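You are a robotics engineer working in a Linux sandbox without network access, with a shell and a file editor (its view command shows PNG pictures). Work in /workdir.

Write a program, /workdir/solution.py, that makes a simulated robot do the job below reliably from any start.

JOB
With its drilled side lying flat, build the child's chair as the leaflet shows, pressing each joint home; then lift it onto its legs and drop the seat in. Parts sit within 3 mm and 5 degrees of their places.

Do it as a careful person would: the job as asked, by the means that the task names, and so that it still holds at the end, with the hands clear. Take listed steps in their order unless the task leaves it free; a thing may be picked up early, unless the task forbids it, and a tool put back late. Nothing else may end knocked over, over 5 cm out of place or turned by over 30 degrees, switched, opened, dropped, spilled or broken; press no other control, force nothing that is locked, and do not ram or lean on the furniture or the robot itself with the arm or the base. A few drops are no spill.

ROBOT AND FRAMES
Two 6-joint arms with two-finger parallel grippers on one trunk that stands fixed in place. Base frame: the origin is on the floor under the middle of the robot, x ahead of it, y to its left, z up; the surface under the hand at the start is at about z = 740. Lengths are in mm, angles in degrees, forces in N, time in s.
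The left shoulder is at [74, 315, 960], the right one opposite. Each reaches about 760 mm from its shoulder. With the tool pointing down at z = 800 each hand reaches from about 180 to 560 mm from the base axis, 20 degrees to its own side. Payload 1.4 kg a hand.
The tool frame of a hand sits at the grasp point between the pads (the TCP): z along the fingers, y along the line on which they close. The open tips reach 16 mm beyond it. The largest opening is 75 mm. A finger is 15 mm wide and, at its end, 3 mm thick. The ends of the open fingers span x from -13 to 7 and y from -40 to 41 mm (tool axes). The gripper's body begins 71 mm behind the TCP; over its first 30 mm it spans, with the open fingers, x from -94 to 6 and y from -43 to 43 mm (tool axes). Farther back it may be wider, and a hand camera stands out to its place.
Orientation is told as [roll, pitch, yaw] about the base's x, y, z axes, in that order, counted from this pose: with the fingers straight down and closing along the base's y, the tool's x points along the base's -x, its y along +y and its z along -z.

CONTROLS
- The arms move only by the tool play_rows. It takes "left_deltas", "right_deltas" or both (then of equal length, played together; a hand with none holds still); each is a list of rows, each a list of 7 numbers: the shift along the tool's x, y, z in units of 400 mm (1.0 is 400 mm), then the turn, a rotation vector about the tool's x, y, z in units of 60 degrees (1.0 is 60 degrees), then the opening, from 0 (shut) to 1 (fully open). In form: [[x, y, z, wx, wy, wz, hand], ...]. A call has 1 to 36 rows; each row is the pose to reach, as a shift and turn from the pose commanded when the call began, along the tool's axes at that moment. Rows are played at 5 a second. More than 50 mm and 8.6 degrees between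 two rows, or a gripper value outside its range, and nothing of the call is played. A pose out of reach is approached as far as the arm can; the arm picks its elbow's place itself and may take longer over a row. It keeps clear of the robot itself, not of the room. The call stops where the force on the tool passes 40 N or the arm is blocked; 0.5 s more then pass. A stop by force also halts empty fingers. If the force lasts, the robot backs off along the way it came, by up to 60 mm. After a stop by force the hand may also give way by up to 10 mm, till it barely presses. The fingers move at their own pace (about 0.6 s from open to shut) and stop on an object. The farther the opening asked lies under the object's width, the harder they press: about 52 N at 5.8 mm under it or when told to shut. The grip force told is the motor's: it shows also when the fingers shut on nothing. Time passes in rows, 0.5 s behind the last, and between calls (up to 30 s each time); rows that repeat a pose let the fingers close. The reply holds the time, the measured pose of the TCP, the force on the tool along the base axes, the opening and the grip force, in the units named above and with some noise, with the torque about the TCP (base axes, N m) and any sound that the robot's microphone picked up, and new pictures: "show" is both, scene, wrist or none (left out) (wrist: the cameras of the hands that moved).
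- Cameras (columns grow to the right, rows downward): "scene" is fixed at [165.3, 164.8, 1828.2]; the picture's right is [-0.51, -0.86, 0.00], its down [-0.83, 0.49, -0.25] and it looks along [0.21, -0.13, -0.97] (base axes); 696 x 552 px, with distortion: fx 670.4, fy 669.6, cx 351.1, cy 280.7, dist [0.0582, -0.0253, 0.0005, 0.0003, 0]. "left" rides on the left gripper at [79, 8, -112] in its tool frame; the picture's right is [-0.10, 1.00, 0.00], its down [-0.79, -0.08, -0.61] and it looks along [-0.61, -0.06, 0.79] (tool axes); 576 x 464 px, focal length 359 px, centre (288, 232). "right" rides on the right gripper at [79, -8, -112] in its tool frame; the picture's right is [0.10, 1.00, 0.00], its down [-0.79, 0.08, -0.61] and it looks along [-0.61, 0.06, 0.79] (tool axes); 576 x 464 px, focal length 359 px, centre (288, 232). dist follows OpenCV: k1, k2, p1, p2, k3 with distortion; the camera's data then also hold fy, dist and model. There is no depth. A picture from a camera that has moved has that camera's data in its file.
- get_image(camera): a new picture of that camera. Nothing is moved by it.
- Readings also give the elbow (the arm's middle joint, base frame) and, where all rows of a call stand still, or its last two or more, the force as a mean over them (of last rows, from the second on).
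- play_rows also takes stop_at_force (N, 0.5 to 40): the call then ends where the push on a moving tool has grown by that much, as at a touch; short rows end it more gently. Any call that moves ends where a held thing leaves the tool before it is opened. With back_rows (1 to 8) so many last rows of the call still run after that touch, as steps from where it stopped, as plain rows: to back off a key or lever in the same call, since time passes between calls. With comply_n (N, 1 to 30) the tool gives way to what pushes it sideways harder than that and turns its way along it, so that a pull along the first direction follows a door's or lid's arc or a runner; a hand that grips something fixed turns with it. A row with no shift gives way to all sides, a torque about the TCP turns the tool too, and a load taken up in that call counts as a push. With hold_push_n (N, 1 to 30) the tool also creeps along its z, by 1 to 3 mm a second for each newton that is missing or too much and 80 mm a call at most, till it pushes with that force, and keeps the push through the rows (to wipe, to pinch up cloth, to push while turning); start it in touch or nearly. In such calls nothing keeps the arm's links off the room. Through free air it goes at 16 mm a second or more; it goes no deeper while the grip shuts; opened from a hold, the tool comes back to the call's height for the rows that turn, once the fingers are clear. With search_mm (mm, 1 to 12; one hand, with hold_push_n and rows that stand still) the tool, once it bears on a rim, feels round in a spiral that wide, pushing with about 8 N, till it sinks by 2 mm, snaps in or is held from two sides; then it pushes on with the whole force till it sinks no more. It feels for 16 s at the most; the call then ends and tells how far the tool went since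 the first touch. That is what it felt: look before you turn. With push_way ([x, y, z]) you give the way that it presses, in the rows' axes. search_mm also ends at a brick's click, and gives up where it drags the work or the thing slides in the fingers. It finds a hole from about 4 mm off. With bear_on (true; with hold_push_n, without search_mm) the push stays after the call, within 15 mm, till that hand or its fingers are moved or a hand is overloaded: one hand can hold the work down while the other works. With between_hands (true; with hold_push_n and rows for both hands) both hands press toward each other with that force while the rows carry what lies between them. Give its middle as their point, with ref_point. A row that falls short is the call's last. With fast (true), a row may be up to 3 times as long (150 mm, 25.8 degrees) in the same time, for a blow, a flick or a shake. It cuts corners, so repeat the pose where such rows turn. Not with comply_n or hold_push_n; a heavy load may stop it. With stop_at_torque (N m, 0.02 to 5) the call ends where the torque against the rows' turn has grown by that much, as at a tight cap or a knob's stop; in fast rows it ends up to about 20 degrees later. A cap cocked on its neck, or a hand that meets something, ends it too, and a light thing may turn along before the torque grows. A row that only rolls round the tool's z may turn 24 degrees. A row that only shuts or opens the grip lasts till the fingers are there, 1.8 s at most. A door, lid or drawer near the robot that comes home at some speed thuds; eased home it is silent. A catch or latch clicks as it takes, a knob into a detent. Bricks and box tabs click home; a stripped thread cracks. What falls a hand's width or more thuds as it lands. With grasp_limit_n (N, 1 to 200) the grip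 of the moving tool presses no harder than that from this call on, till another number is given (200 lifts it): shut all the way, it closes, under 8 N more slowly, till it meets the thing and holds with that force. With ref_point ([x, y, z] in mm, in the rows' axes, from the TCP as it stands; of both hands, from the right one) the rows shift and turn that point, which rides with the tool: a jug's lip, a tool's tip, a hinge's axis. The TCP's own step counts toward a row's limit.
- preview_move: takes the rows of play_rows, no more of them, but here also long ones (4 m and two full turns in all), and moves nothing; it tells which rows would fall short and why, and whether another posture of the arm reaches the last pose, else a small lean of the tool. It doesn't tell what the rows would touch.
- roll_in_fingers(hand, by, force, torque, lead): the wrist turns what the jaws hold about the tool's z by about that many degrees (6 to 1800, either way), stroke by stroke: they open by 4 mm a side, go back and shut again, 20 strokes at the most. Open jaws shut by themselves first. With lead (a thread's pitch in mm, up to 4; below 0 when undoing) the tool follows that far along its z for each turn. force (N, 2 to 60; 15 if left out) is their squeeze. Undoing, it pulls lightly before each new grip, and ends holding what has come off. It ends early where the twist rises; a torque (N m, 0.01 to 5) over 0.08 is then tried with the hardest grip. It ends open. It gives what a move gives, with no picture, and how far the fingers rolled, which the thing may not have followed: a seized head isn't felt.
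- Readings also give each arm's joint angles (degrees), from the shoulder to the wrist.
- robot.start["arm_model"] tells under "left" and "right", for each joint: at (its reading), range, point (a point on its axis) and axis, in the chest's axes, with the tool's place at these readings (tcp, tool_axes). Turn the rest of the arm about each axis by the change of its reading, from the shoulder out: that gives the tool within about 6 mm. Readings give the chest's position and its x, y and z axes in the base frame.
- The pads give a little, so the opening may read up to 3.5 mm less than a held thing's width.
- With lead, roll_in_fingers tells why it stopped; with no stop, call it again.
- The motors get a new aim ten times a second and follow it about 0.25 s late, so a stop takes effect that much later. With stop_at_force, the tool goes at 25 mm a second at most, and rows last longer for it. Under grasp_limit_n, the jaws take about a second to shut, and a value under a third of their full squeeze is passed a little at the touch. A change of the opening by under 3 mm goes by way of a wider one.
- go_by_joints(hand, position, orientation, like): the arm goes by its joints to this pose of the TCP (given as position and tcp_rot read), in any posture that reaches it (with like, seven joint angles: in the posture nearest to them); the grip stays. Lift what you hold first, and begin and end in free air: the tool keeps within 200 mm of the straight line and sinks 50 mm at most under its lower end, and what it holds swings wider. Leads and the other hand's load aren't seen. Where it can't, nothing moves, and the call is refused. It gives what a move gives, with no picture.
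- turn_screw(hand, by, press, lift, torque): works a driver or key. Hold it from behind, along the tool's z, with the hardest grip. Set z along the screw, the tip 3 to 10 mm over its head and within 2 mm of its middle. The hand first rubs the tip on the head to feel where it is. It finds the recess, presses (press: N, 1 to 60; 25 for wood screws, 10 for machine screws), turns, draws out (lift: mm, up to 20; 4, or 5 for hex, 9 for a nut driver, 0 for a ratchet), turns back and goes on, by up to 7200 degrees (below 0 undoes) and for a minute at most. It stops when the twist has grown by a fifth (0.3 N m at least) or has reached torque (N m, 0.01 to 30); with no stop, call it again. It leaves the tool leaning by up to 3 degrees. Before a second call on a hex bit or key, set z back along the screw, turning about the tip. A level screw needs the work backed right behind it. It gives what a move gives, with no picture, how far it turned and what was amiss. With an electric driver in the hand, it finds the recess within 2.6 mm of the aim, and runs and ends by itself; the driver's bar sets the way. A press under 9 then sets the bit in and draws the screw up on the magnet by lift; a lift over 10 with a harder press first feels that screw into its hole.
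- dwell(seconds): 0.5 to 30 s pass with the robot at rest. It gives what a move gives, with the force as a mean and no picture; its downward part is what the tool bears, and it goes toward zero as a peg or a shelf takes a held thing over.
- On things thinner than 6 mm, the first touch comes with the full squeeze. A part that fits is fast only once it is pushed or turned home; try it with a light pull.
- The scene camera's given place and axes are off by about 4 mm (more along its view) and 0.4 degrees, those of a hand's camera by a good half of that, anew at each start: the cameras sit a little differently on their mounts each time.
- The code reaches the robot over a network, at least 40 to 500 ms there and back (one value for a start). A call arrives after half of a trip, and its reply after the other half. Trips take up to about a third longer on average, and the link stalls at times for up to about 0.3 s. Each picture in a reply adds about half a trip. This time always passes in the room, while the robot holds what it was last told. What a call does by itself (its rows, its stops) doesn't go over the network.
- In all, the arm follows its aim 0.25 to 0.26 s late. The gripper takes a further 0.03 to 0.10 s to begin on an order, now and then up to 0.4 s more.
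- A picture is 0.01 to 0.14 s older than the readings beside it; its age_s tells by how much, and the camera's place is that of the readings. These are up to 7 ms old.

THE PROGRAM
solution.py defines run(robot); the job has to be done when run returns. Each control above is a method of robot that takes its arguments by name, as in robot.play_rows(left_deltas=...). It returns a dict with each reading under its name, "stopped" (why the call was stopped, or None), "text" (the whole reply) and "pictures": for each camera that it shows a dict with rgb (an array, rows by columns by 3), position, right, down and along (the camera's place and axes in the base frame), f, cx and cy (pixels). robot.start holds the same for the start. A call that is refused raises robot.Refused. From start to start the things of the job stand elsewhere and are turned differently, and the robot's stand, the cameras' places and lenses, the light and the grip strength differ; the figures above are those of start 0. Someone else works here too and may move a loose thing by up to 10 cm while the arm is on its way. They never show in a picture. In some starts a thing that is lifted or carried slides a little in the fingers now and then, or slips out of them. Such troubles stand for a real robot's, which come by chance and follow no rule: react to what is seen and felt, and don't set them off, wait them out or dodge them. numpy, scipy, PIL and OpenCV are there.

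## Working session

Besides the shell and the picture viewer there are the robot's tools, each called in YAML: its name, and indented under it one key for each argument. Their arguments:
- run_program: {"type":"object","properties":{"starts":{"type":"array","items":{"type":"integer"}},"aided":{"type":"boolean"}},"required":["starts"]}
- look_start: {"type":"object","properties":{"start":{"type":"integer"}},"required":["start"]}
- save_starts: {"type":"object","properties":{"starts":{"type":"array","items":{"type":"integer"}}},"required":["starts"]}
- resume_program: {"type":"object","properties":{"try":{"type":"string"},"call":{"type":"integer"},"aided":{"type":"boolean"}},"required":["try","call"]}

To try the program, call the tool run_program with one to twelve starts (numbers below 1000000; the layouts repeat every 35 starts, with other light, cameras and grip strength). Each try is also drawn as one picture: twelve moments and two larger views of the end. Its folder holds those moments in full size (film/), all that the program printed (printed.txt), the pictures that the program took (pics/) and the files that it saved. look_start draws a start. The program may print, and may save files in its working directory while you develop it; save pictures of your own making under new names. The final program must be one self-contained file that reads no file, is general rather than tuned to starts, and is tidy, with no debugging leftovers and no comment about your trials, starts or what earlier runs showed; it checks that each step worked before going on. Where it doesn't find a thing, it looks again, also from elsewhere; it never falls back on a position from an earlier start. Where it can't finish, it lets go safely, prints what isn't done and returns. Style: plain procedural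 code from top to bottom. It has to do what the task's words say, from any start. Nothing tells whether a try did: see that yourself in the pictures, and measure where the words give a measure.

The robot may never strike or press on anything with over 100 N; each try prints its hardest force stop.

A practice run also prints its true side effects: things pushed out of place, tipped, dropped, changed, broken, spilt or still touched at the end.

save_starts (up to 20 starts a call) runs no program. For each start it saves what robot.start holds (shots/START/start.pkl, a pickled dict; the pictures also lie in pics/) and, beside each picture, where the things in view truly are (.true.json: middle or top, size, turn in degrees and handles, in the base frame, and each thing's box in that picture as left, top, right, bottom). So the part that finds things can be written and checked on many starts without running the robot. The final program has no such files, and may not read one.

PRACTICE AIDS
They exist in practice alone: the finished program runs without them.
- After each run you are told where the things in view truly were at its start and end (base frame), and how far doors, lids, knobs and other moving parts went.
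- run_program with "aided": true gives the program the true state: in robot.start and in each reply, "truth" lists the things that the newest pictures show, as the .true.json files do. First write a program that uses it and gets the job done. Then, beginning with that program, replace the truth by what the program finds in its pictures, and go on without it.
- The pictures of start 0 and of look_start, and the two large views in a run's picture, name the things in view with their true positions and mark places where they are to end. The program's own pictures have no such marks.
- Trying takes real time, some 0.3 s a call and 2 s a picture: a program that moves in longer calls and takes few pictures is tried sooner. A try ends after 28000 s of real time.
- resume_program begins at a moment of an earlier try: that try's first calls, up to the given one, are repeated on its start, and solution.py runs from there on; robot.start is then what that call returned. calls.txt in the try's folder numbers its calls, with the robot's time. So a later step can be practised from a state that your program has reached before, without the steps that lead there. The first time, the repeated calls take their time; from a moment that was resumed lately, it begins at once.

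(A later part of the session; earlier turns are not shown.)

View /workdir/v/sc0.png

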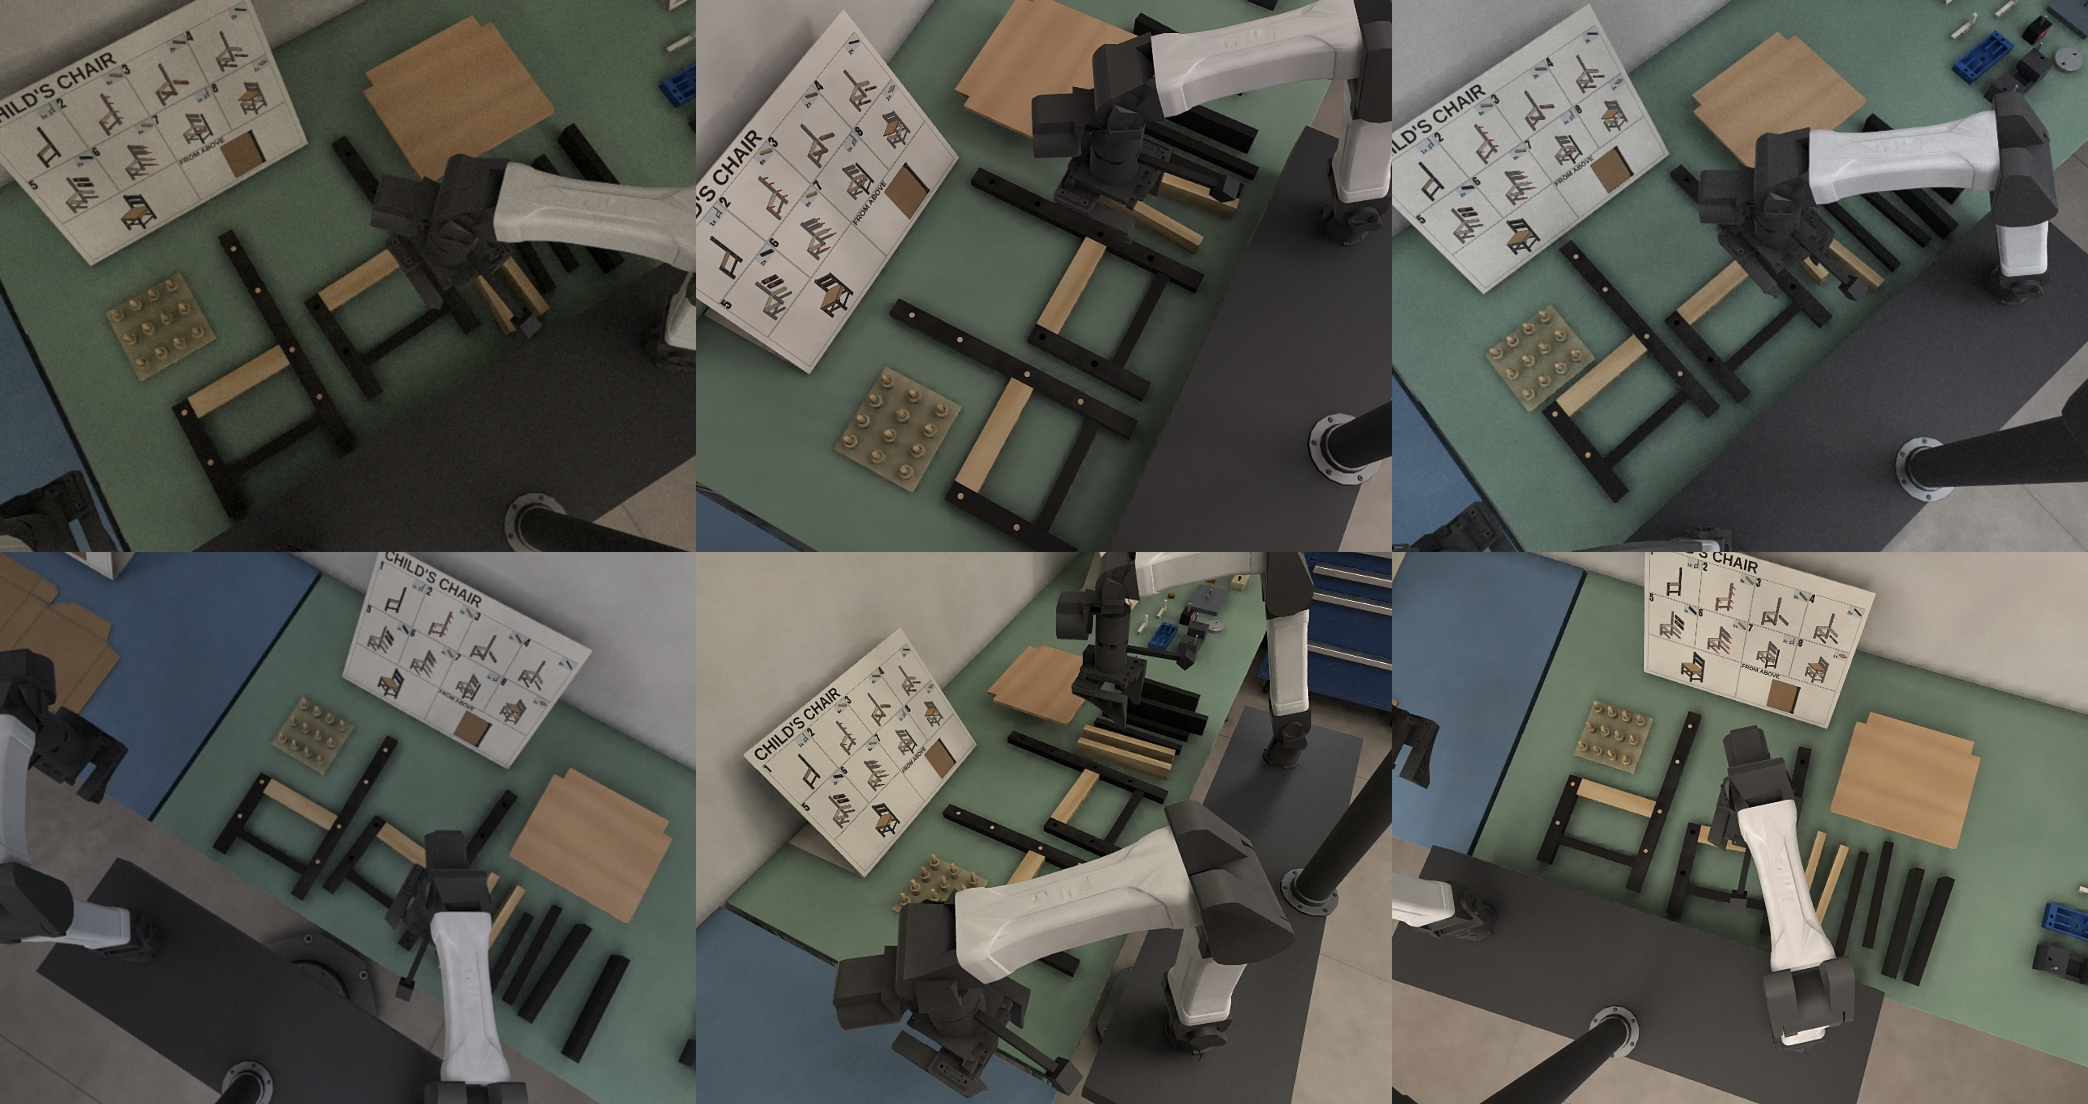

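View /workdir/v/leaf.png

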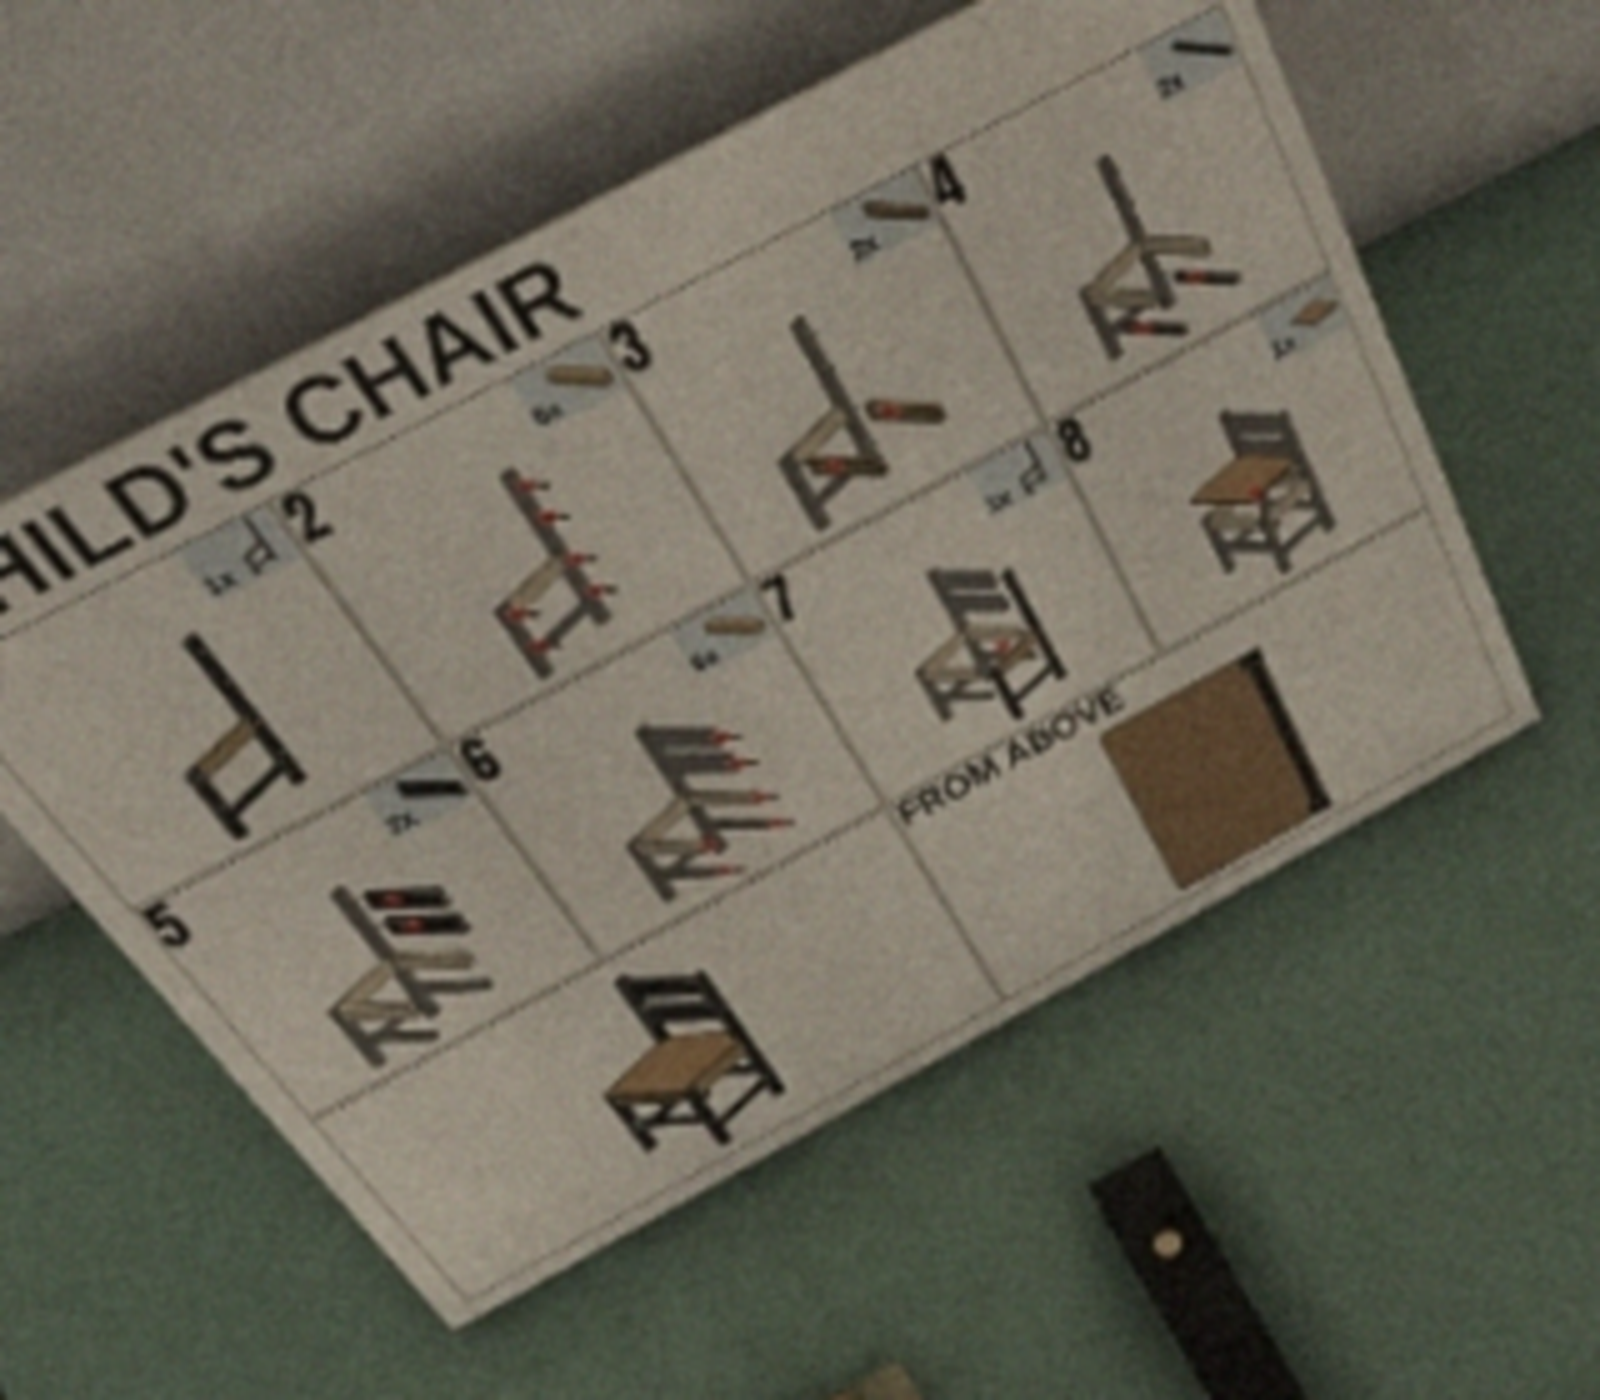

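```bash
cd /workdir; python3 -c "
import json,pickle,numpy as np
for s in range(35):
    d=pickle.load(open(f'shots/{s}/start.pkl','rb'))
    T={}
    for c in ['scene','left','right']:
        for t in json.load(open(f'shots/{s}/pics/000_{c}.true.json'))['things']:
            T[(t['name'],tuple(t.get('centre',t.get('top',[]))))]=t
    sc=d['pictures']['scene']
    print('==',s,d['left_position'],d['right_position'],d['chest position'],sc['position'],sc['along'],sc['f'],d['pictures']['left']['f'], d['arm_model']['left']['point'][0], d['arm_model']['right']['point'][0])
    dw=[t['centre'] for k,t in T.items() if 'dowel' in k[0]]
    if dw: print('   dowels',len(dw),np.min(dw,0),np.max(dw,0))
    for k,t in sorted(T.items()):
        if 'dowel' not in k[0]: print('  ',{a:b for a,b in t.items() if a not in ('box',)}.values())
" | sed 's/dict_values//' | head -150
```

```text
== 0 [213.7, 513.1, 959.0] [266.4, -61.8, 959.2] [-0.0, -0.1, 959.8] [ 165.3  164.8 1828.2] [ 0.2128 -0.1255 -0.969 ] 670.4 359.1 [60.0, 300.0, -40.9] [60.0, -300.0, -40.9]
   dowels 12 [449. 282. 765.] [539. 378. 765.]
   (['drop-in seat', [575.0, -280.0, 797.0], [256.0, 224.0, 23.0], -90.0, 0, [786.0, 809.0]])
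   (['left side frame', [422.0, 3.0, 749.0], [220.0, 400.0, 18.0], -87.0, 0, [740.0, 758.0]])
   (['pine seat rail', [302.0, -206.0, 758.0], [18.0, 36.0, 220.0], -87.0, 90, [740.0, 776.0]])
   (['pine seat rail', [303.0, -159.0, 758.0], [18.0, 36.0, 220.0], -93.0, 90, [740.0, 776.0]])
== 1 [253.0, 471.9, 958.3] [308.2, -127.5, 958.9] [0.2, 0.1, 960.0] [ 217.6  304.  1808.1] [ 0.169  -0.3256 -0.9303] 738.3 359.1 [60.0, 300.0, -40.9] [60.0, -300.0, -40.9]
   dowels 12 [449. 182. 765.] [539. 278. 765.]
   (['drop-in seat', [575.0, -380.0, 797.0], [256.0, 224.0, 23.0], -90.0, 0, [786.0, 809.0]])
   (['left side frame', [400.0, -78.0, 749.0], [220.0, 400.0, 18.0], -91.0, 0, [740.0, 758.0]])
   (['pine seat rail', [310.0, -303.0, 758.0], [18.0, 36.0, 220.0], -85.0, 90, [740.0, 776.0]])
   (['pine seat rail', [335.0, -237.0, 758.0], [18.0, 36.0, 220.0], -96.0, 90, [740.0, 776.0]])
== 2 [207.3, 514.6, 958.2] [270.8, -24.7, 959.3] [-0.0, -0.0, 960.1] [  98.7  224.8 1806.8] [ 0.2415 -0.2134 -0.9466] 629.0 359.1 [60.0, 300.0, -40.9] [60.0, -300.0, -40.9]
   dowels 12 [449. 282. 765.] [539. 378. 765.]
   (['drop-in seat', [575.0, -280.0, 797.0], [256.0, 224.0, 23.0], -90.0, 0, [786.0, 809.0]])
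   (['left side frame', [413.0, 25.0, 749.0], [220.0, 400.0, 18.0], -89.0, 0, [740.0, 758.0]])
   (['pine seat rail', [309.0, -175.0, 758.0], [18.0, 36.0, 220.0], -84.0, 90, [740.0, 776.0]])
   (['pine seat rail', [383.0, -125.0, 758.0], [18.0, 36.0, 220.0], -91.0, 90, [740.0, 776.0]])
== 3 [239.2, 487.6, 1016.0] [317.9, -102.3, 959.5] [0.1, -0.2, 959.8] [ 262.5  -23.1 1881.1] [ 0.1642  0.0999 -0.9814] 543.4 359.1 [60.0, 300.0, -40.9] [60.0, -300.0, -40.9]
   dowels 12 [549. 232. 765.] [639. 328. 765.]
   (['drop-in seat', [675.0, -330.0, 797.0], [256.0, 224.0, 23.0], -90.0, 0, [786.0, 809.0]])
   (['left side frame', [510.0, -42.0, 749.0], [220.0, 400.0, 18.0], -95.0, 0, [740.0, 758.0]])
   (['pine seat rail', [414.0, -204.0, 758.0], [18.0, 36.0, 220.0], -90.0, 90, [740.0, 776.0]])
   (['pine seat rail', [418.0, -255.0, 758.0], [18.0, 36.0, 220.0], -93.0, 90, [740.0, 776.0]])
== 4 [259.7, 469.3, 957.8] [351.6, -178.7, 958.9] [0.1, -0.2, 959.9] [ 133.9  595.3 1605.4] [ 0.2739 -0.5419 -0.7946] 515.3 359.1 [60.0, 300.0, -40.9] [60.0, -300.0, -40.9]
   dowels 9 [499. 182. 765.] [589. 278. 765.]
   (['drop-in seat', [625.0, -380.0, 797.0], [256.0, 224.0, 23.0], -90.0, 0, [786.0, 809.0]])
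   (['left side frame', [447.0, -108.0, 749.0], [220.0, 400.0, 18.0], -93.0, 0, [740.0, 758.0]])
   (['pine seat rail', [369.0, -257.0, 758.0], [18.0, 36.0, 220.0], -87.0, 90, [740.0, 776.0]])
   (['pine seat rail', [376.0, -304.0, 758.0], [18.0, 36.0, 220.0], -87.0, 90, [740.0, 776.0]])
   (['thin stretcher', [368.0, -403.0, 749.0], [18.0, 18.0, 220.0], -90.0, 90, [740.0, 758.0]])
   (['thin stretcher', [370.0, -354.0, 749.0], [18.0, 18.0, 220.0], -91.0, 90, [740.0, 758.0]])
   (['wide back rail', [342.0, -441.0, 764.0], [18.0, 48.0, 220.0], -89.0, 90, [740.0, 788.0]])
== 5 [257.1, 474.4, 958.4] [308.8, -128.1, 995.0] [0.1, 0.1, 959.9] [ 191.1 -168.6 1854.7] [ 0.1549  0.0496 -0.9867] 538.0 359.1 [60.0, 300.0, -40.9] [60.0, -300.0, -40.9]
   dowels 12 [449. 182. 765.] [539. 278. 765.]
   (['drop-in seat', [575.0, -380.0, 797.0], [256.0, 224.0, 23.0], -90.0, 0, [786.0, 809.0]])
   (['left side frame', [383.0, -93.0, 749.0], [220.0, 400.0, 18.0], -84.0, 0, [740.0, 758.0]])
   (['pine seat rail', [301.0, -298.0, 758.0], [18.0, 36.0, 220.0], -94.0, 90, [740.0, 776.0]])
   (['pine seat rail', [314.0, -254.0, 758.0], [18.0, 36.0, 220.0], -90.0, 90, [740.0, 776.0]])
== 6 [221.5, 501.8, 1014.7] [270.4, -41.6, 958.6] [-0.0, 0.0, 960.1] [ 239.   -76.5 1861.2] [ 0.2447  0.0654 -0.9674] 686.3 359.1 [60.0, 300.0, -40.9] [60.0, -300.0, -40.9]
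   dowels 12 [549. 282. 765.] [639. 378. 765.]
   (['drop-in seat', [675.0, -280.0, 797.0], [256.0, 224.0, 23.0], -90.0, 0, [786.0, 809.0]])
   (['left side frame', [479.0, -2.0, 749.0], [220.0, 400.0, 18.0], -89.0, 0, [740.0, 758.0]])
   (['pine seat rail', [411.0, -199.0, 758.0], [18.0, 36.0, 220.0], -85.0, 90, [740.0, 776.0]])
   (['pine seat rail', [414.0, -154.0, 758.0], [18.0, 36.0, 220.0], -90.0, 90, [740.0, 776.0]])
== 7 [256.2, 469.9, 958.0] [256.3, -95.8, 1014.4] [0.1, 0.0, 959.9] [ 162.9  213.  1833.7] [ 0.2058 -0.2568 -0.9443] 706.6 359.1 [60.0, 300.0, -40.9] [60.0, -300.0, -40.9]
   dowels 12 [449. 182. 765.] [539. 278. 765.]
   (['drop-in seat', [575.0, -380.0, 797.0], [256.0, 224.0, 23.0], -90.0, 0, [786.0, 809.0]])
   (['left side frame', [417.0, -89.0, 749.0], [220.0, 400.0, 18.0], -87.0, 0, [740.0, 758.0]])
   (['pine seat rail', [315.0, -312.0, 758.0], [18.0, 36.0, 220.0], -90.0, 90, [740.0, 776.0]])
   (['pine seat rail', [333.0, -262.0, 758.0], [18.0, 36.0, 220.0], -88.0, 90, [740.0, 776.0]])
== 8 [272.1, 449.4, 954.0] [345.4, -190.3, 958.6] [-0.1, -0.0, 960.1] [ 206.8 -297.4 1843.1] [ 0.136   0.163  -0.9772] 492.2 359.1 [60.0, 300.0, -40.9] [60.0, -300.0, -40.9]
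   dowels 12 [499. 132. 765.] [589. 228. 765.]
   (['drop-in seat', [625.0, -430.0, 797.0], [256.0, 224.0, 23.0], -90.0, 0, [786.0, 809.0]])
   (['left side frame', [441.0, -137.0, 749.0], [220.0, 400.0, 18.0], -97.0, 0, [740.0, 758.0]])
   (['pine seat rail', [343.0, -305.0, 758.0], [18.0, 36.0, 220.0], -90.0, 90, [740.0, 776.0]])
   (['pine seat rail', [359.0, -365.0, 758.0], [18.0, 36.0, 220.0], -91.0, 90, [740.0, 776.0]])
== 9 [241.2, 490.0, 957.7] [315.8, -108.3, 958.8] [0.0, -0.2, 960.2] [ 213.5   99.2 1855.7] [ 0.2189 -0.1084 -0.9697] 741.1 359.1 [60.0, 300.0, -40.9] [60.0, -300.0, -40.9]
   dowels 12 [499. 232. 765.] [589. 328. 765.]
   (['drop-in seat', [625.0, -330.0, 797.0], [256.0, 224.0, 23.0], -90.0, 0, [786.0, 809.0]])
   (['left side frame', [468.0, -54.0, 749.0], [220.0, 400.0, 18.0], -86.0, 0, [740.0, 758.0]])
   (['pine seat rail', [364.0, -204.0, 758.0], [18.0, 36.0, 220.0], -90.0, 90, [740.0, 776.0]])
   (['pine seat rail', [373.0, -262.0, 758.0], [18.0, 36.0, 220.0], -88.0, 90, [740.0, 776.0]])
== 10 [271.6, 454.6, 957.7] [305.8, -135.0, 958.7] [-0.0, 0.1, 959.9] [  34.6 -317.8 2169.3] [ 0.2617  0.1877 -0.9467] 741.1 359.1 [60.0, 300.0, -40.9] [60.0, -300.0, -40.9]
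   dowels 12 [549. 132. 765.] [639. 228. 765.]
   (['drop-in seat', [675.0, -430.0, 797.0], [256.0, 224.0, 23.0], -90.0, 0, [786.0, 809.0]])
   (['left side frame', [475.0, -116.0, 749.0], [220.0, 400.0, 18.0], -89.0, 0, [740.0, 758.0]])
   (['pine seat rail', [400.0, -281.0, 758.0], [18.0, 36.0, 220.0], -100.0, 90, [740.0, 776.0]])
   (['pine seat rail', [419.0, -349.0, 758.0], [18.0, 36.0, 220.0], -92.0, 90, [740.0, 776.0]])
== 11 [299.1, 324.7, 1014.3] [269.1, -27.7, 959.0] [-0.1, 0.1, 960.1] [ 143.6 -171.9 1792.9] [ 0.2585  0.2461 -0.9341] 614.0 359.1 [60.0, 300.0, -40.9] [60.0, -300.0, -40.9]
   dowels 12 [449. 332. 765.] [539. 428. 765.]
   (['drop-in seat', [575.0, -230.0, 797.0], [256.0, 224.0, 23.0], -90.0, 0, [786.0, 809.0]])
   (['left side frame', [375.0, 37.0, 749.0], [220.0, 400.0, 18.0], -90.0, 0, [740.0, 758.0]])
   (['pine seat rail', [278.0, -109.0, 758.0], [18.0, 36.0, 220.0], -89.0, 90, [740.0, 776.0]])
   (['pine seat rail', [319.0, -161.0, 758.0], [18.0, 36.0, 220.0], -91.0, 90, [740.0, 776.0]])
== 12 [357.5, 253.9, 958.4] [266.4, -57.5, 982.7] [0.0, 0.0, 960.0] [ 198.4 -267.  1781.3] [ 0.2747  0.2119 -0.9379] 534.5 359.1 [60.0, 300.0, -40.9] [60.0, -300.0, -40.9]
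   dowels 12 [549. 232. 765.] [639. 328. 765.]
   (['drop-in seat', [675.0, -330.0, 797.0], [256.0, 224.0, 23.0], -90.0, 0, [786.0, 809.0]])
   (['left side frame', [479.0, -42.0, 749.0], [220.0, 400.0, 18.0], -96.0, 0, [740.0, 758.0]])
   (['pine seat rail', [396.0, -268.0, 758.0], [18.0, 36.0, 220.0], -90.0, 90, [740.0, 776.0]])
   (['pine seat rail', [405.0, -213.0, 758.0], [18.0, 36.0, 220.0], -91.0, 90, [740.0, 776.0]])
== 13 [237.1, 494.6, 957.9] [257.1, -91.2, 1015.8] [-0.1, 0.1, 960.1] [  54.4  119.  1807.4] [ 0.3253 -0.1261 -0.9372] 741.1 359.1 [60.0, 300.0, -40.9] [60.0, -300.0, -40.9]
   dowels 12 [449. 232. 765.] [539. 328. 765.]
   (['drop-in seat', [575.0, -330.0, 797.0], [256.0, 224.0, 23.0], -90.0, 0, [786.0, 809.0]])
   (['left side frame', [420.0, -55.0, 749.0], [220.0, 400.0, 18.0], -94.0, 0, [740.0, 758.0]])
   (['pine seat rail', [314.0, -204.0, 758.0], [18.0, 36.0, 220.0], -90.0, 90, [740.0, 776.0]])
   (['pine seat rail', [334.0, -245.0, 758.0], [18.0, 36.0, 220.0], -90.0, 90, [740.0, 776.0]])
== 14 [253.9, 469.4, 1013.0] [310.7, -120.0, 958.9] [-0.1, 0.1, 960.0] [ 188.5   35.2 1866.1] [ 0.1809  0.0014 -0.9835] 540.2 359.1 [60.0, 300.0, -40.9] [60.0, -300.0, -40.9]
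   dowels 12 [449. 182. 765.] [539. 278. 765.]
   (['drop-in seat', [575.0, -380.0, 797.0], [256.0, 224.0, 23.0], -90.0, 0, [786.0, 809.0]])
   (['left side frame', [400.0, -83.0, 749.0], [220.0, 400.0, 18.0], -84.0, 0, [740.0, 758.0]])
   (['pine seat rail', [289.0, -257.0, 758.0], [18.0, 36.0, 220.0], -86.0, 90, [740.0, 776.0]])
   (['pine seat rail', [314.0, -303.0, 758.0], [18.0, 36.0, 220.0], -90.0, 90, [740.0, 776.0]])
== 15 [318.1, 533.1, 958.2] [305.5, -132.3, 958.6] [0.0, -0.1, 959.9] [ 147.  -257.6 2200.5] [ 0.1854  0.1727 -0.9674] 741.1 359.1 [60.0, 300.0, -40.9] [60.0, -300.0, -40.9]
   dowels 12 [549. 182. 765.] [639. 278. 765.]
   (['drop-in seat', [675.0, -380.0, 797.0], [256.0, 224.0, 23.0], -90.0, 0, [786.0, 809.0]])
   (['left side frame', [519.0, -75.0, 749.0], [220.0, 400.0, 18.0], -89.0, 0, [740.0, 758.0]])
   (['pine seat rail', [424.0, -239.0, 758.0], [18.0, 36.0, 220.0], -98.0, 90, [740.0, 776.0]])
   (['pine seat rail', [434.0, -307.0, 758.0], [18.0, 36.0, 220.0], -96.0, 90, [740.0, 776.0]])
== 16 [203.5, 519.5, 1005.8] [269.5, -38.4, 959.0] [-0.2, -0.0, 960.0] [ 295.8    2.  1879. ] [ 0.0878  0.1184 -0.9891] 547.9 359.1 [60.0, 300.0, -40.9] [60.0, -300.0, -40.9]
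   dowels 12 [549. 332. 765.] [639. 428. 765.]
   (['drop-in seat', [675.0, -230.0, 797.0], [256.0, 224.0, 23.0], -90.0, 0, [786.0, 809.0]])
   (['left side frame', [492.0, 56.0, 749.0], [220.0, 400.0, 18.0], -92.0, 0, [740.0, 758.0]])
   (['pine seat rail', [414.0, -153.0, 758.0], [18.0, 36.0, 220.0], -90.0, 90, [740.0, 776.0]])
   (['pine seat rail', [416.0, -108.0, 758.0], [18.0, 36.0, 220.0], -91.0, 90, [740.0, 776.0]])
== 17 [241.9, 484.0, 998.9] [267.5, -56.7, 958.7] [-0.1, 0.1, 959.9] [ 306.7  237.7 1865.2] [ 0.1699 -0.2382 -0.9562] 702.6 359.1 [60.0, 300.0, -40.9] [60.0, -300.0, -40.9]
   dowels 12 [549. 232. 765.] [639. 328. 765.]
   (['drop-in seat', [675.0, -330.0, 797.0], [256.0, 224.0, 23.0], -90.0, 0, [786.0, 809.0]])
   (['left side frame', [497.0, -55.0, 749.0], [220.0, 400.0, 18.0], -86.0, 0, [740.0, 758.0]])
   (['pine seat rail', [414.0, -204.0, 758.0], [18.0, 36.0, 220.0], -90.0, 90, [740.0, 776.0]])
   (['pine seat rail', [428.0, -258.0, 758.0], [18.0, 36.0, 220.0], -85.0, 90, [740.0, 776.0]])
== 18 [219.0, 503.4, 1014.8] [271.9, -28.2, 958.2] [0.2, 0.1, 959.9] [ 181.2 -139.7 1842.2] [ 0.3086  0.1388 -0.941 ] 662.5 359.1 [60.0, 300.0, -40.9] [60.0, -300.0, -40.9]
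   dowels 12 [549. 282. 765.] [639. 378. 765.]
   (['drop-in seat', [675.0, -280.0, 797.0], [256.0, 224.0, 23.0], -90.0, 0, [786.0, 809.0]])
   (['left side frame', [498.0, 26.0, 749.0], [220.0, 400.0, 18.0], -93.0, 0, [740.0, 758.0]])
   (['pine seat rail', [403.0, -137.0, 758.0], [18.0, 36.0, 220.0], -98.0, 90, [740.0, 776.0]])
   (['pine seat rail', [421.0, -213.0, 758.0], [18.0, 36.0, 220.0], -88.0, 90, [740.0, 776.0]])
== 19 [221.2, 502.0, 1005.9] [272.0, -25.4, 958.6] [-0.0, 0.1, 960.0] [ 234.5 -150.5 1852.4] [ 0.2483  0.1487 -0.9572] 604.1 359.1 [60.0, 300.0, -40.9] [60.0, -300.0, -40.9]
   dowels 12 [549. 282. 765.] [639. 378. 765.]
   (['drop-in seat', [675.0, -280.0, 797.0], [256.0, 224.0, 23.0], -90.0, 0, [786.0, 809.0]])
   (['left side frame', [480.0, 10.0, 749.0], [220.0, 400.0, 18.0], -88.0, 0, [740.0, 758.0]])
   (['pine seat rail', [414.0, -143.0, 758.0], [18.0, 36.0, 220.0], -90.0, 90, [740.0, 776.0]])
   (['pine seat rail', [431.0, -187.0, 758.0], [18.0, 36.0, 220.0], -94.0, 90, [740.0, 776.0]])
== 20 [235.0, 497.2, 957.9] [256.6, -90.8, 1008.6] [-0.0, 0.1, 959.8] [ 196.4  -32.7 1856.6] [ 0.1717  0.0929 -0.9808] 559.4 359.1 [60.0, 300.0, -40.9] [60.0, -300.0, -40.9]
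   dowels 12 [449. 232. 765.] [539. 328. 765.]
   (['drop-in seat', [575.0, -330.0, 797.0], [256.0, 224.0, 23.0], -90.0, 0, [786.0, 809.0]])
   (['left side frame', [413.0, -30.0, 749.0], [220.0, 400.0, 18.0], -88.0, 0, [740.0, 758.0]])
   (['pine seat rail', [283.0, -256.0, 758.0], [18.0, 36.0, 220.0], -91.0, 90, [740.0, 776.0]])
   (['pine seat rail', [295.0, -201.0, 758.0], [18.0, 36.0, 220.0], -88.0, 90, [740.0, 776.0]])
== 21 [346.8, 341.6, 958.3] [272.7, -3.9, 958.7] [0.1, -0.1, 959.9] [-388.2 -836.8 2150.3] [ 0.4505  0.5069 -0.7349] 741.1 359.1 [60.0, 300.0, -40.9] [60.0, -300.0, -40.9]
   dowels 12 [449. 332. 765.] [539. 428. 765.]
   (['drop-in seat', [575.0, -230.0, 797.0], [256.0, 224.0, 23.0], -90.0, 0, [786.0, 809.0]])
   (['left side frame', [405.0, 70.0, 749.0], [220.0, 400.0, 18.0], -89.0, 0, [740.0, 758.0]])
   (['pine seat rail', [276.0, -145.0, 758.0], [18.0, 36.0, 220.0], -91.0, 90, [740.0, 776.0]])
   (['pine seat rail', [313.0, -76.0, 758.0], [18.0, 36.0, 220.0], -90.0, 90, [740.0, 776.0]])
== 22 [232.1, 493.7, 1016.0] [269.1, -48.7, 980.4] [-0.2, -0.1, 960.0] [ 158.9 -123.2 1846.9] [ 0.2414  0.0713 -0.9678] 651.5 359.1 [60.0, 300.0, -40.9] [60.0, -300.0, -40.9]
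   dowels 12 [449. 232. 765.] [539. 328. 765.]
   (['drop-in seat', [575.0, -330.0, 797.0], [256.0, 224.0, 23.0], -90.0, 0, [786.0, 809.0]])
   (['left side frame', [422.0, -29.0, 749.0], [220.0, 400.0, 18.0], -93.0, 0, [740.0, 758.0]])
   (['pine seat rail', [311.0, -259.0, 758.0], [18.0, 36.0, 220.0], -93.0, 90, [740.0, 776.0]])
   (['pine seat rail', [333.0, -197.0, 758.0], [18.0, 36.0, 220.0], -89.0, 90, [740.0, 776.0]])
== 23 [238.6, 490.9, 959.4] [318.1, -98.4, 958.9] [0.0, -0.0, 960.0] [  31.   261.7 2145.3] [ 0.3224 -0.1913 -0.9271] 741.1 359.1 [60.0, 300.0, -40.9] [60.0, -300.0, -40.9]
   dowels 12 [549. 232. 765.] [639. 328. 765.]
   (['drop-in seat', [675.0, -330.0, 797.0], [256.0, 224.0, 23.0], -90.0, 0, [786.0, 809.0]])
   (['left side frame', [477.0, -28.0, 749.0], [220.0, 400.0, 18.0], -85.0, 0, [740.0, 758.0]])
   (['pine seat rail', [399.0, -182.0, 758.0], [18.0, 36.0, 220.0], -89.0, 90, [740.0, 776.0]])
   (['pine seat rail', [434.0, -236.0, 758.0], [18.0, 36.0, 220.0], -86.0, 90, [740.0, 776.0]])
== 24 [209.0, 517.3, 1002.9] [269.2, -40.9, 960.3] [0.0, -0.2, 960.0] [ 189.6  -70.8 1840.8] [ 0.2309  0.0699 -0.9705] 709.0 359.1 [60.0, 300.0, -40.9] [60.0, -300.0, -40.9]
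   dowels 12 [449. 282. 765.] [539. 378. 765.]
   (['drop-in seat', [575.0, -280.0, 797.0], [256.0, 224.0, 23.0], -90.0, 0, [786.0, 809.0]])
```

View /workdir/v/sc1.png

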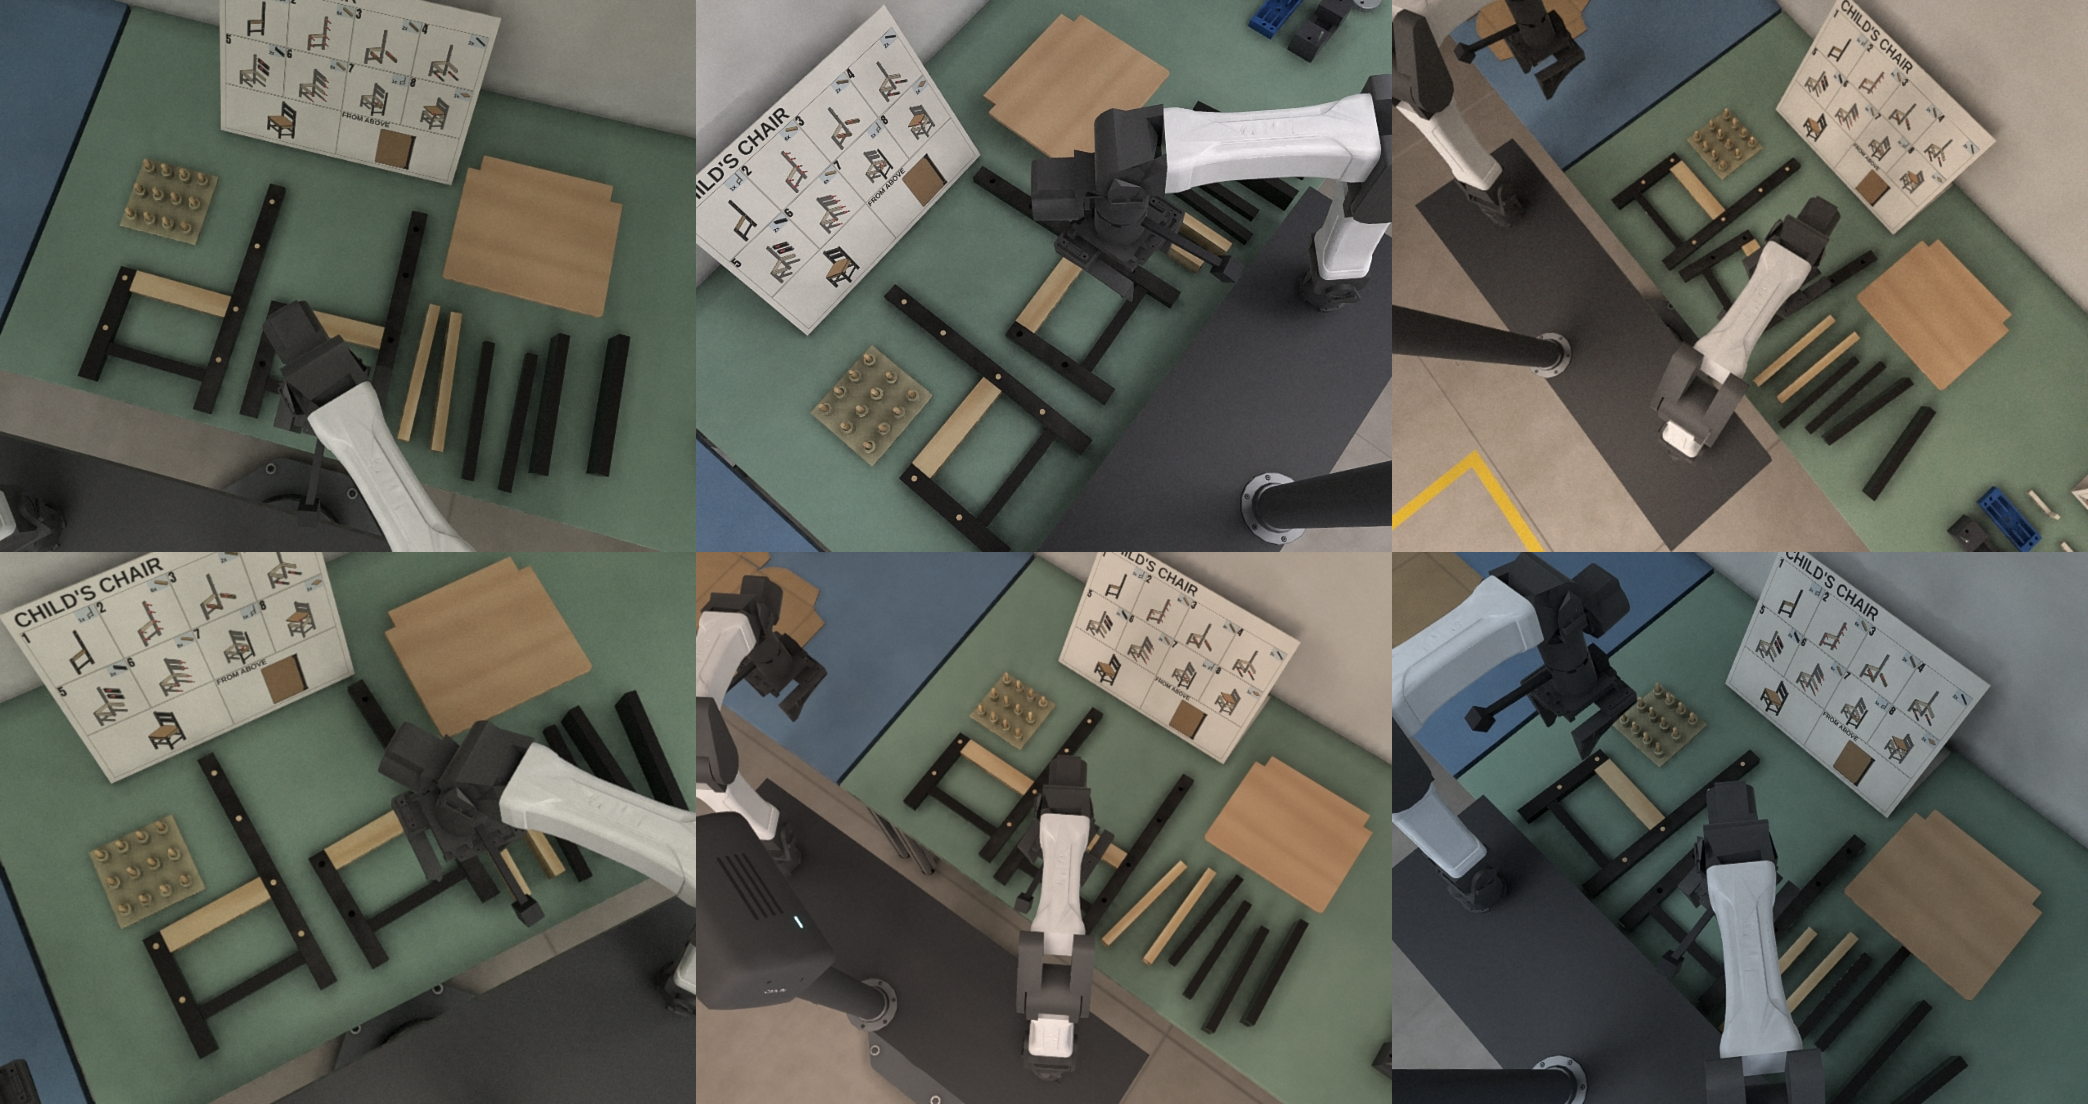

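```bash
cd /workdir; mkdir -p dev; cat > dev/k0.py <<'E'
import pickle,numpy as np
out=[]
for s in range(35):
    d=pickle.load(open(f'shots/{s}/start.pkl','rb'))
    for h in ['left','right']:
        m=d['arm_model'][h]; P=np.array(m['point']);A=np.array(m['axis']);T=np.array(m['tool_axes']);t=np.array(m['tcp'])
        L1=np.linalg.norm(P[3]-P[1]);L2=np.linalg.norm(P[4]-P[3])
        n=np.cross(A[4],A[5]); d56=abs((P[5]-P[4])@n)
        W=P[5]+A[5]*((P[4]-P[5])@A[5])
        up=np.degrees(np.arccos((P[3]-P[1])[2]/L1)); fa=np.degrees(np.arccos((P[4]-P[3])[2]/L2))
        c=d['pictures'][h]; 
        from scipy.spatial.transform import Rotation as Ro
        R=Ro.from_euler('xyz',d[h+'_tcp_rot'],degrees=True).as_matrix()@np.diag([-1,1,-1])
        out.append([h=='left',L1,L2,d56,*(T@(t-W)),*(T@(P[6]-W)),up-abs(m['at'][1]),fa-m['at'][1]-m['at'][3],*(T@(c['position']-np.array(d[h+'_position']))),*(T@c['right']),*(T@c['down']),*(T@c['along'])])
out=np.array(out); np.set_printoptions(precision=4,suppress=True,linewidth=200)
for k in (0,1): print(out[out[:,0]==k].mean(0)); print(out[out[:,0]==k].std(0))
E
python3 dev/k0.py; python3 - <<'E'
import json,pickle,numpy as np
for s in range(24,35):
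    d=pickle.load(open(f'/workdir/shots/{s}/start.pkl','rb'))
    T={}
    for c in ['scene','left','right']:
        for t in json.load(open(f'/workdir/shots/{s}/pics/000_{c}.true.json'))['things']:
            T[(t['name'],tuple(t.get('centre',t.get('top',[]))))]=t
    sc=d['pictures']['scene']
    print(s,sc['position'],sc['f'],[(k[0][:6],k[1][:2],t['yaw']) for k,t in T.items() if 'dowel' not in k[0] and 'pine' not in k[0]])
E
```

```text
[   0.      264.0056  252.2444   73.9987   43.9962   -0.005   166.2992   -0.0069    0.0016   35.3027   -0.0018  -13.7585   79.6796   -7.806  -111.4682    0.0975    0.9953    0.       -0.7868
    0.0771   -0.6123   -0.6094    0.0597    0.7906]
[0.     0.0309 0.0391 0.0448 0.0377 0.0422 0.0415 0.0321 0.0406 0.045  0.0081 0.0083 0.7204 0.7108 0.24   0.0009 0.0001 0.0007 0.0005 0.0009 0.0007 0.0006 0.0007 0.0005]
[   1.      263.9948  252.2394   74.0063   44.0024    0.0033  166.2943    0.0083    0.0041   35.2948   -0.0006  -13.7627   79.7211    7.787  -111.4585   -0.0975    0.9952    0.       -0.7869
   -0.0771   -0.6123   -0.6094   -0.0597    0.7906]
[0.     0.026  0.0348 0.0431 0.0427 0.0358 0.0365 0.0447 0.0351 0.0399 0.0103 0.0083 0.7754 0.7809 0.1627 0.0009 0.0001 0.0007 0.0005 0.0009 0.0007 0.0007 0.0007 0.0005]
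24 [ 189.6  -70.8 1840.8] 709.0 [('left s', (373.0, -1.0), 94.0), ('drop-i', (575.0, -280.0), -90.0)]
25 [ 247.5  275.4 1833.9] 696.2 [('left s', (449.0, -52.0), -94.0), ('drop-i', (625.0, -330.0), -90.0)]
26 [ 153.7 -209.9 1815.8] 597.7 [('left s', (483.0, -32.0), -89.0), ('drop-i', (625.0, -330.0), -90.0)]
27 [-158.6 1033.3 2075.4] 741.1 [('left s', (420.0, -55.0), -93.0), ('drop-i', (575.0, -330.0), -90.0)]
28 [ 113.8 -303.5 2153.5] 735.3 [('left s', (499.0, 10.0), -85.0), ('drop-i', (675.0, -280.0), -90.0)]
29 [ 211.1 -288.8 1786.5] 511.4 [('left s', (419.0, 19.0), -85.0), ('drop-i', (575.0, -280.0), -90.0)]
30 [ 105.   228.7 1818. ] 637.0 [('left s', (370.0, -132.0), -90.0), ('drop-i', (575.0, -430.0), -90.0)]
31 [  82.6 -319.1 2184.2] 741.1 [('left s', (494.0, -159.0), -89.0), ('drop-i', (675.0, -430.0), -90.0)]
32 [  99.3   38.4 2188.3] 741.1 [('left s', (456.0, 8.0), -96.0), ('drop-i', (625.0, -280.0), -90.0)]
33 [ 172.2 -230.4 1813.6] 492.3 [('left s', (378.0, 25.0), -92.0), ('drop-i', (575.0, -280.0), -90.0)]
34 [ 249.7  282.5 1823.7] 737.9 [('left s', (417.0, -138.0), -89.0), ('drop-i', (625.0, -430.0), -90.0)]
```

```bash
cd /workdir; python3 -c "
from PIL import Image
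W=Image.new('RGB',(348*6,276*4))
for i,s in enumerate(range(12,35)):
    W.paste(Image.open(f'shots/{s}/pics/000_scene.png').resize((348,276),Image.LANCZOS),((i%6)*348,(i//6)*276))
W.save('v/all.png')"
```

```text
(no output)
```

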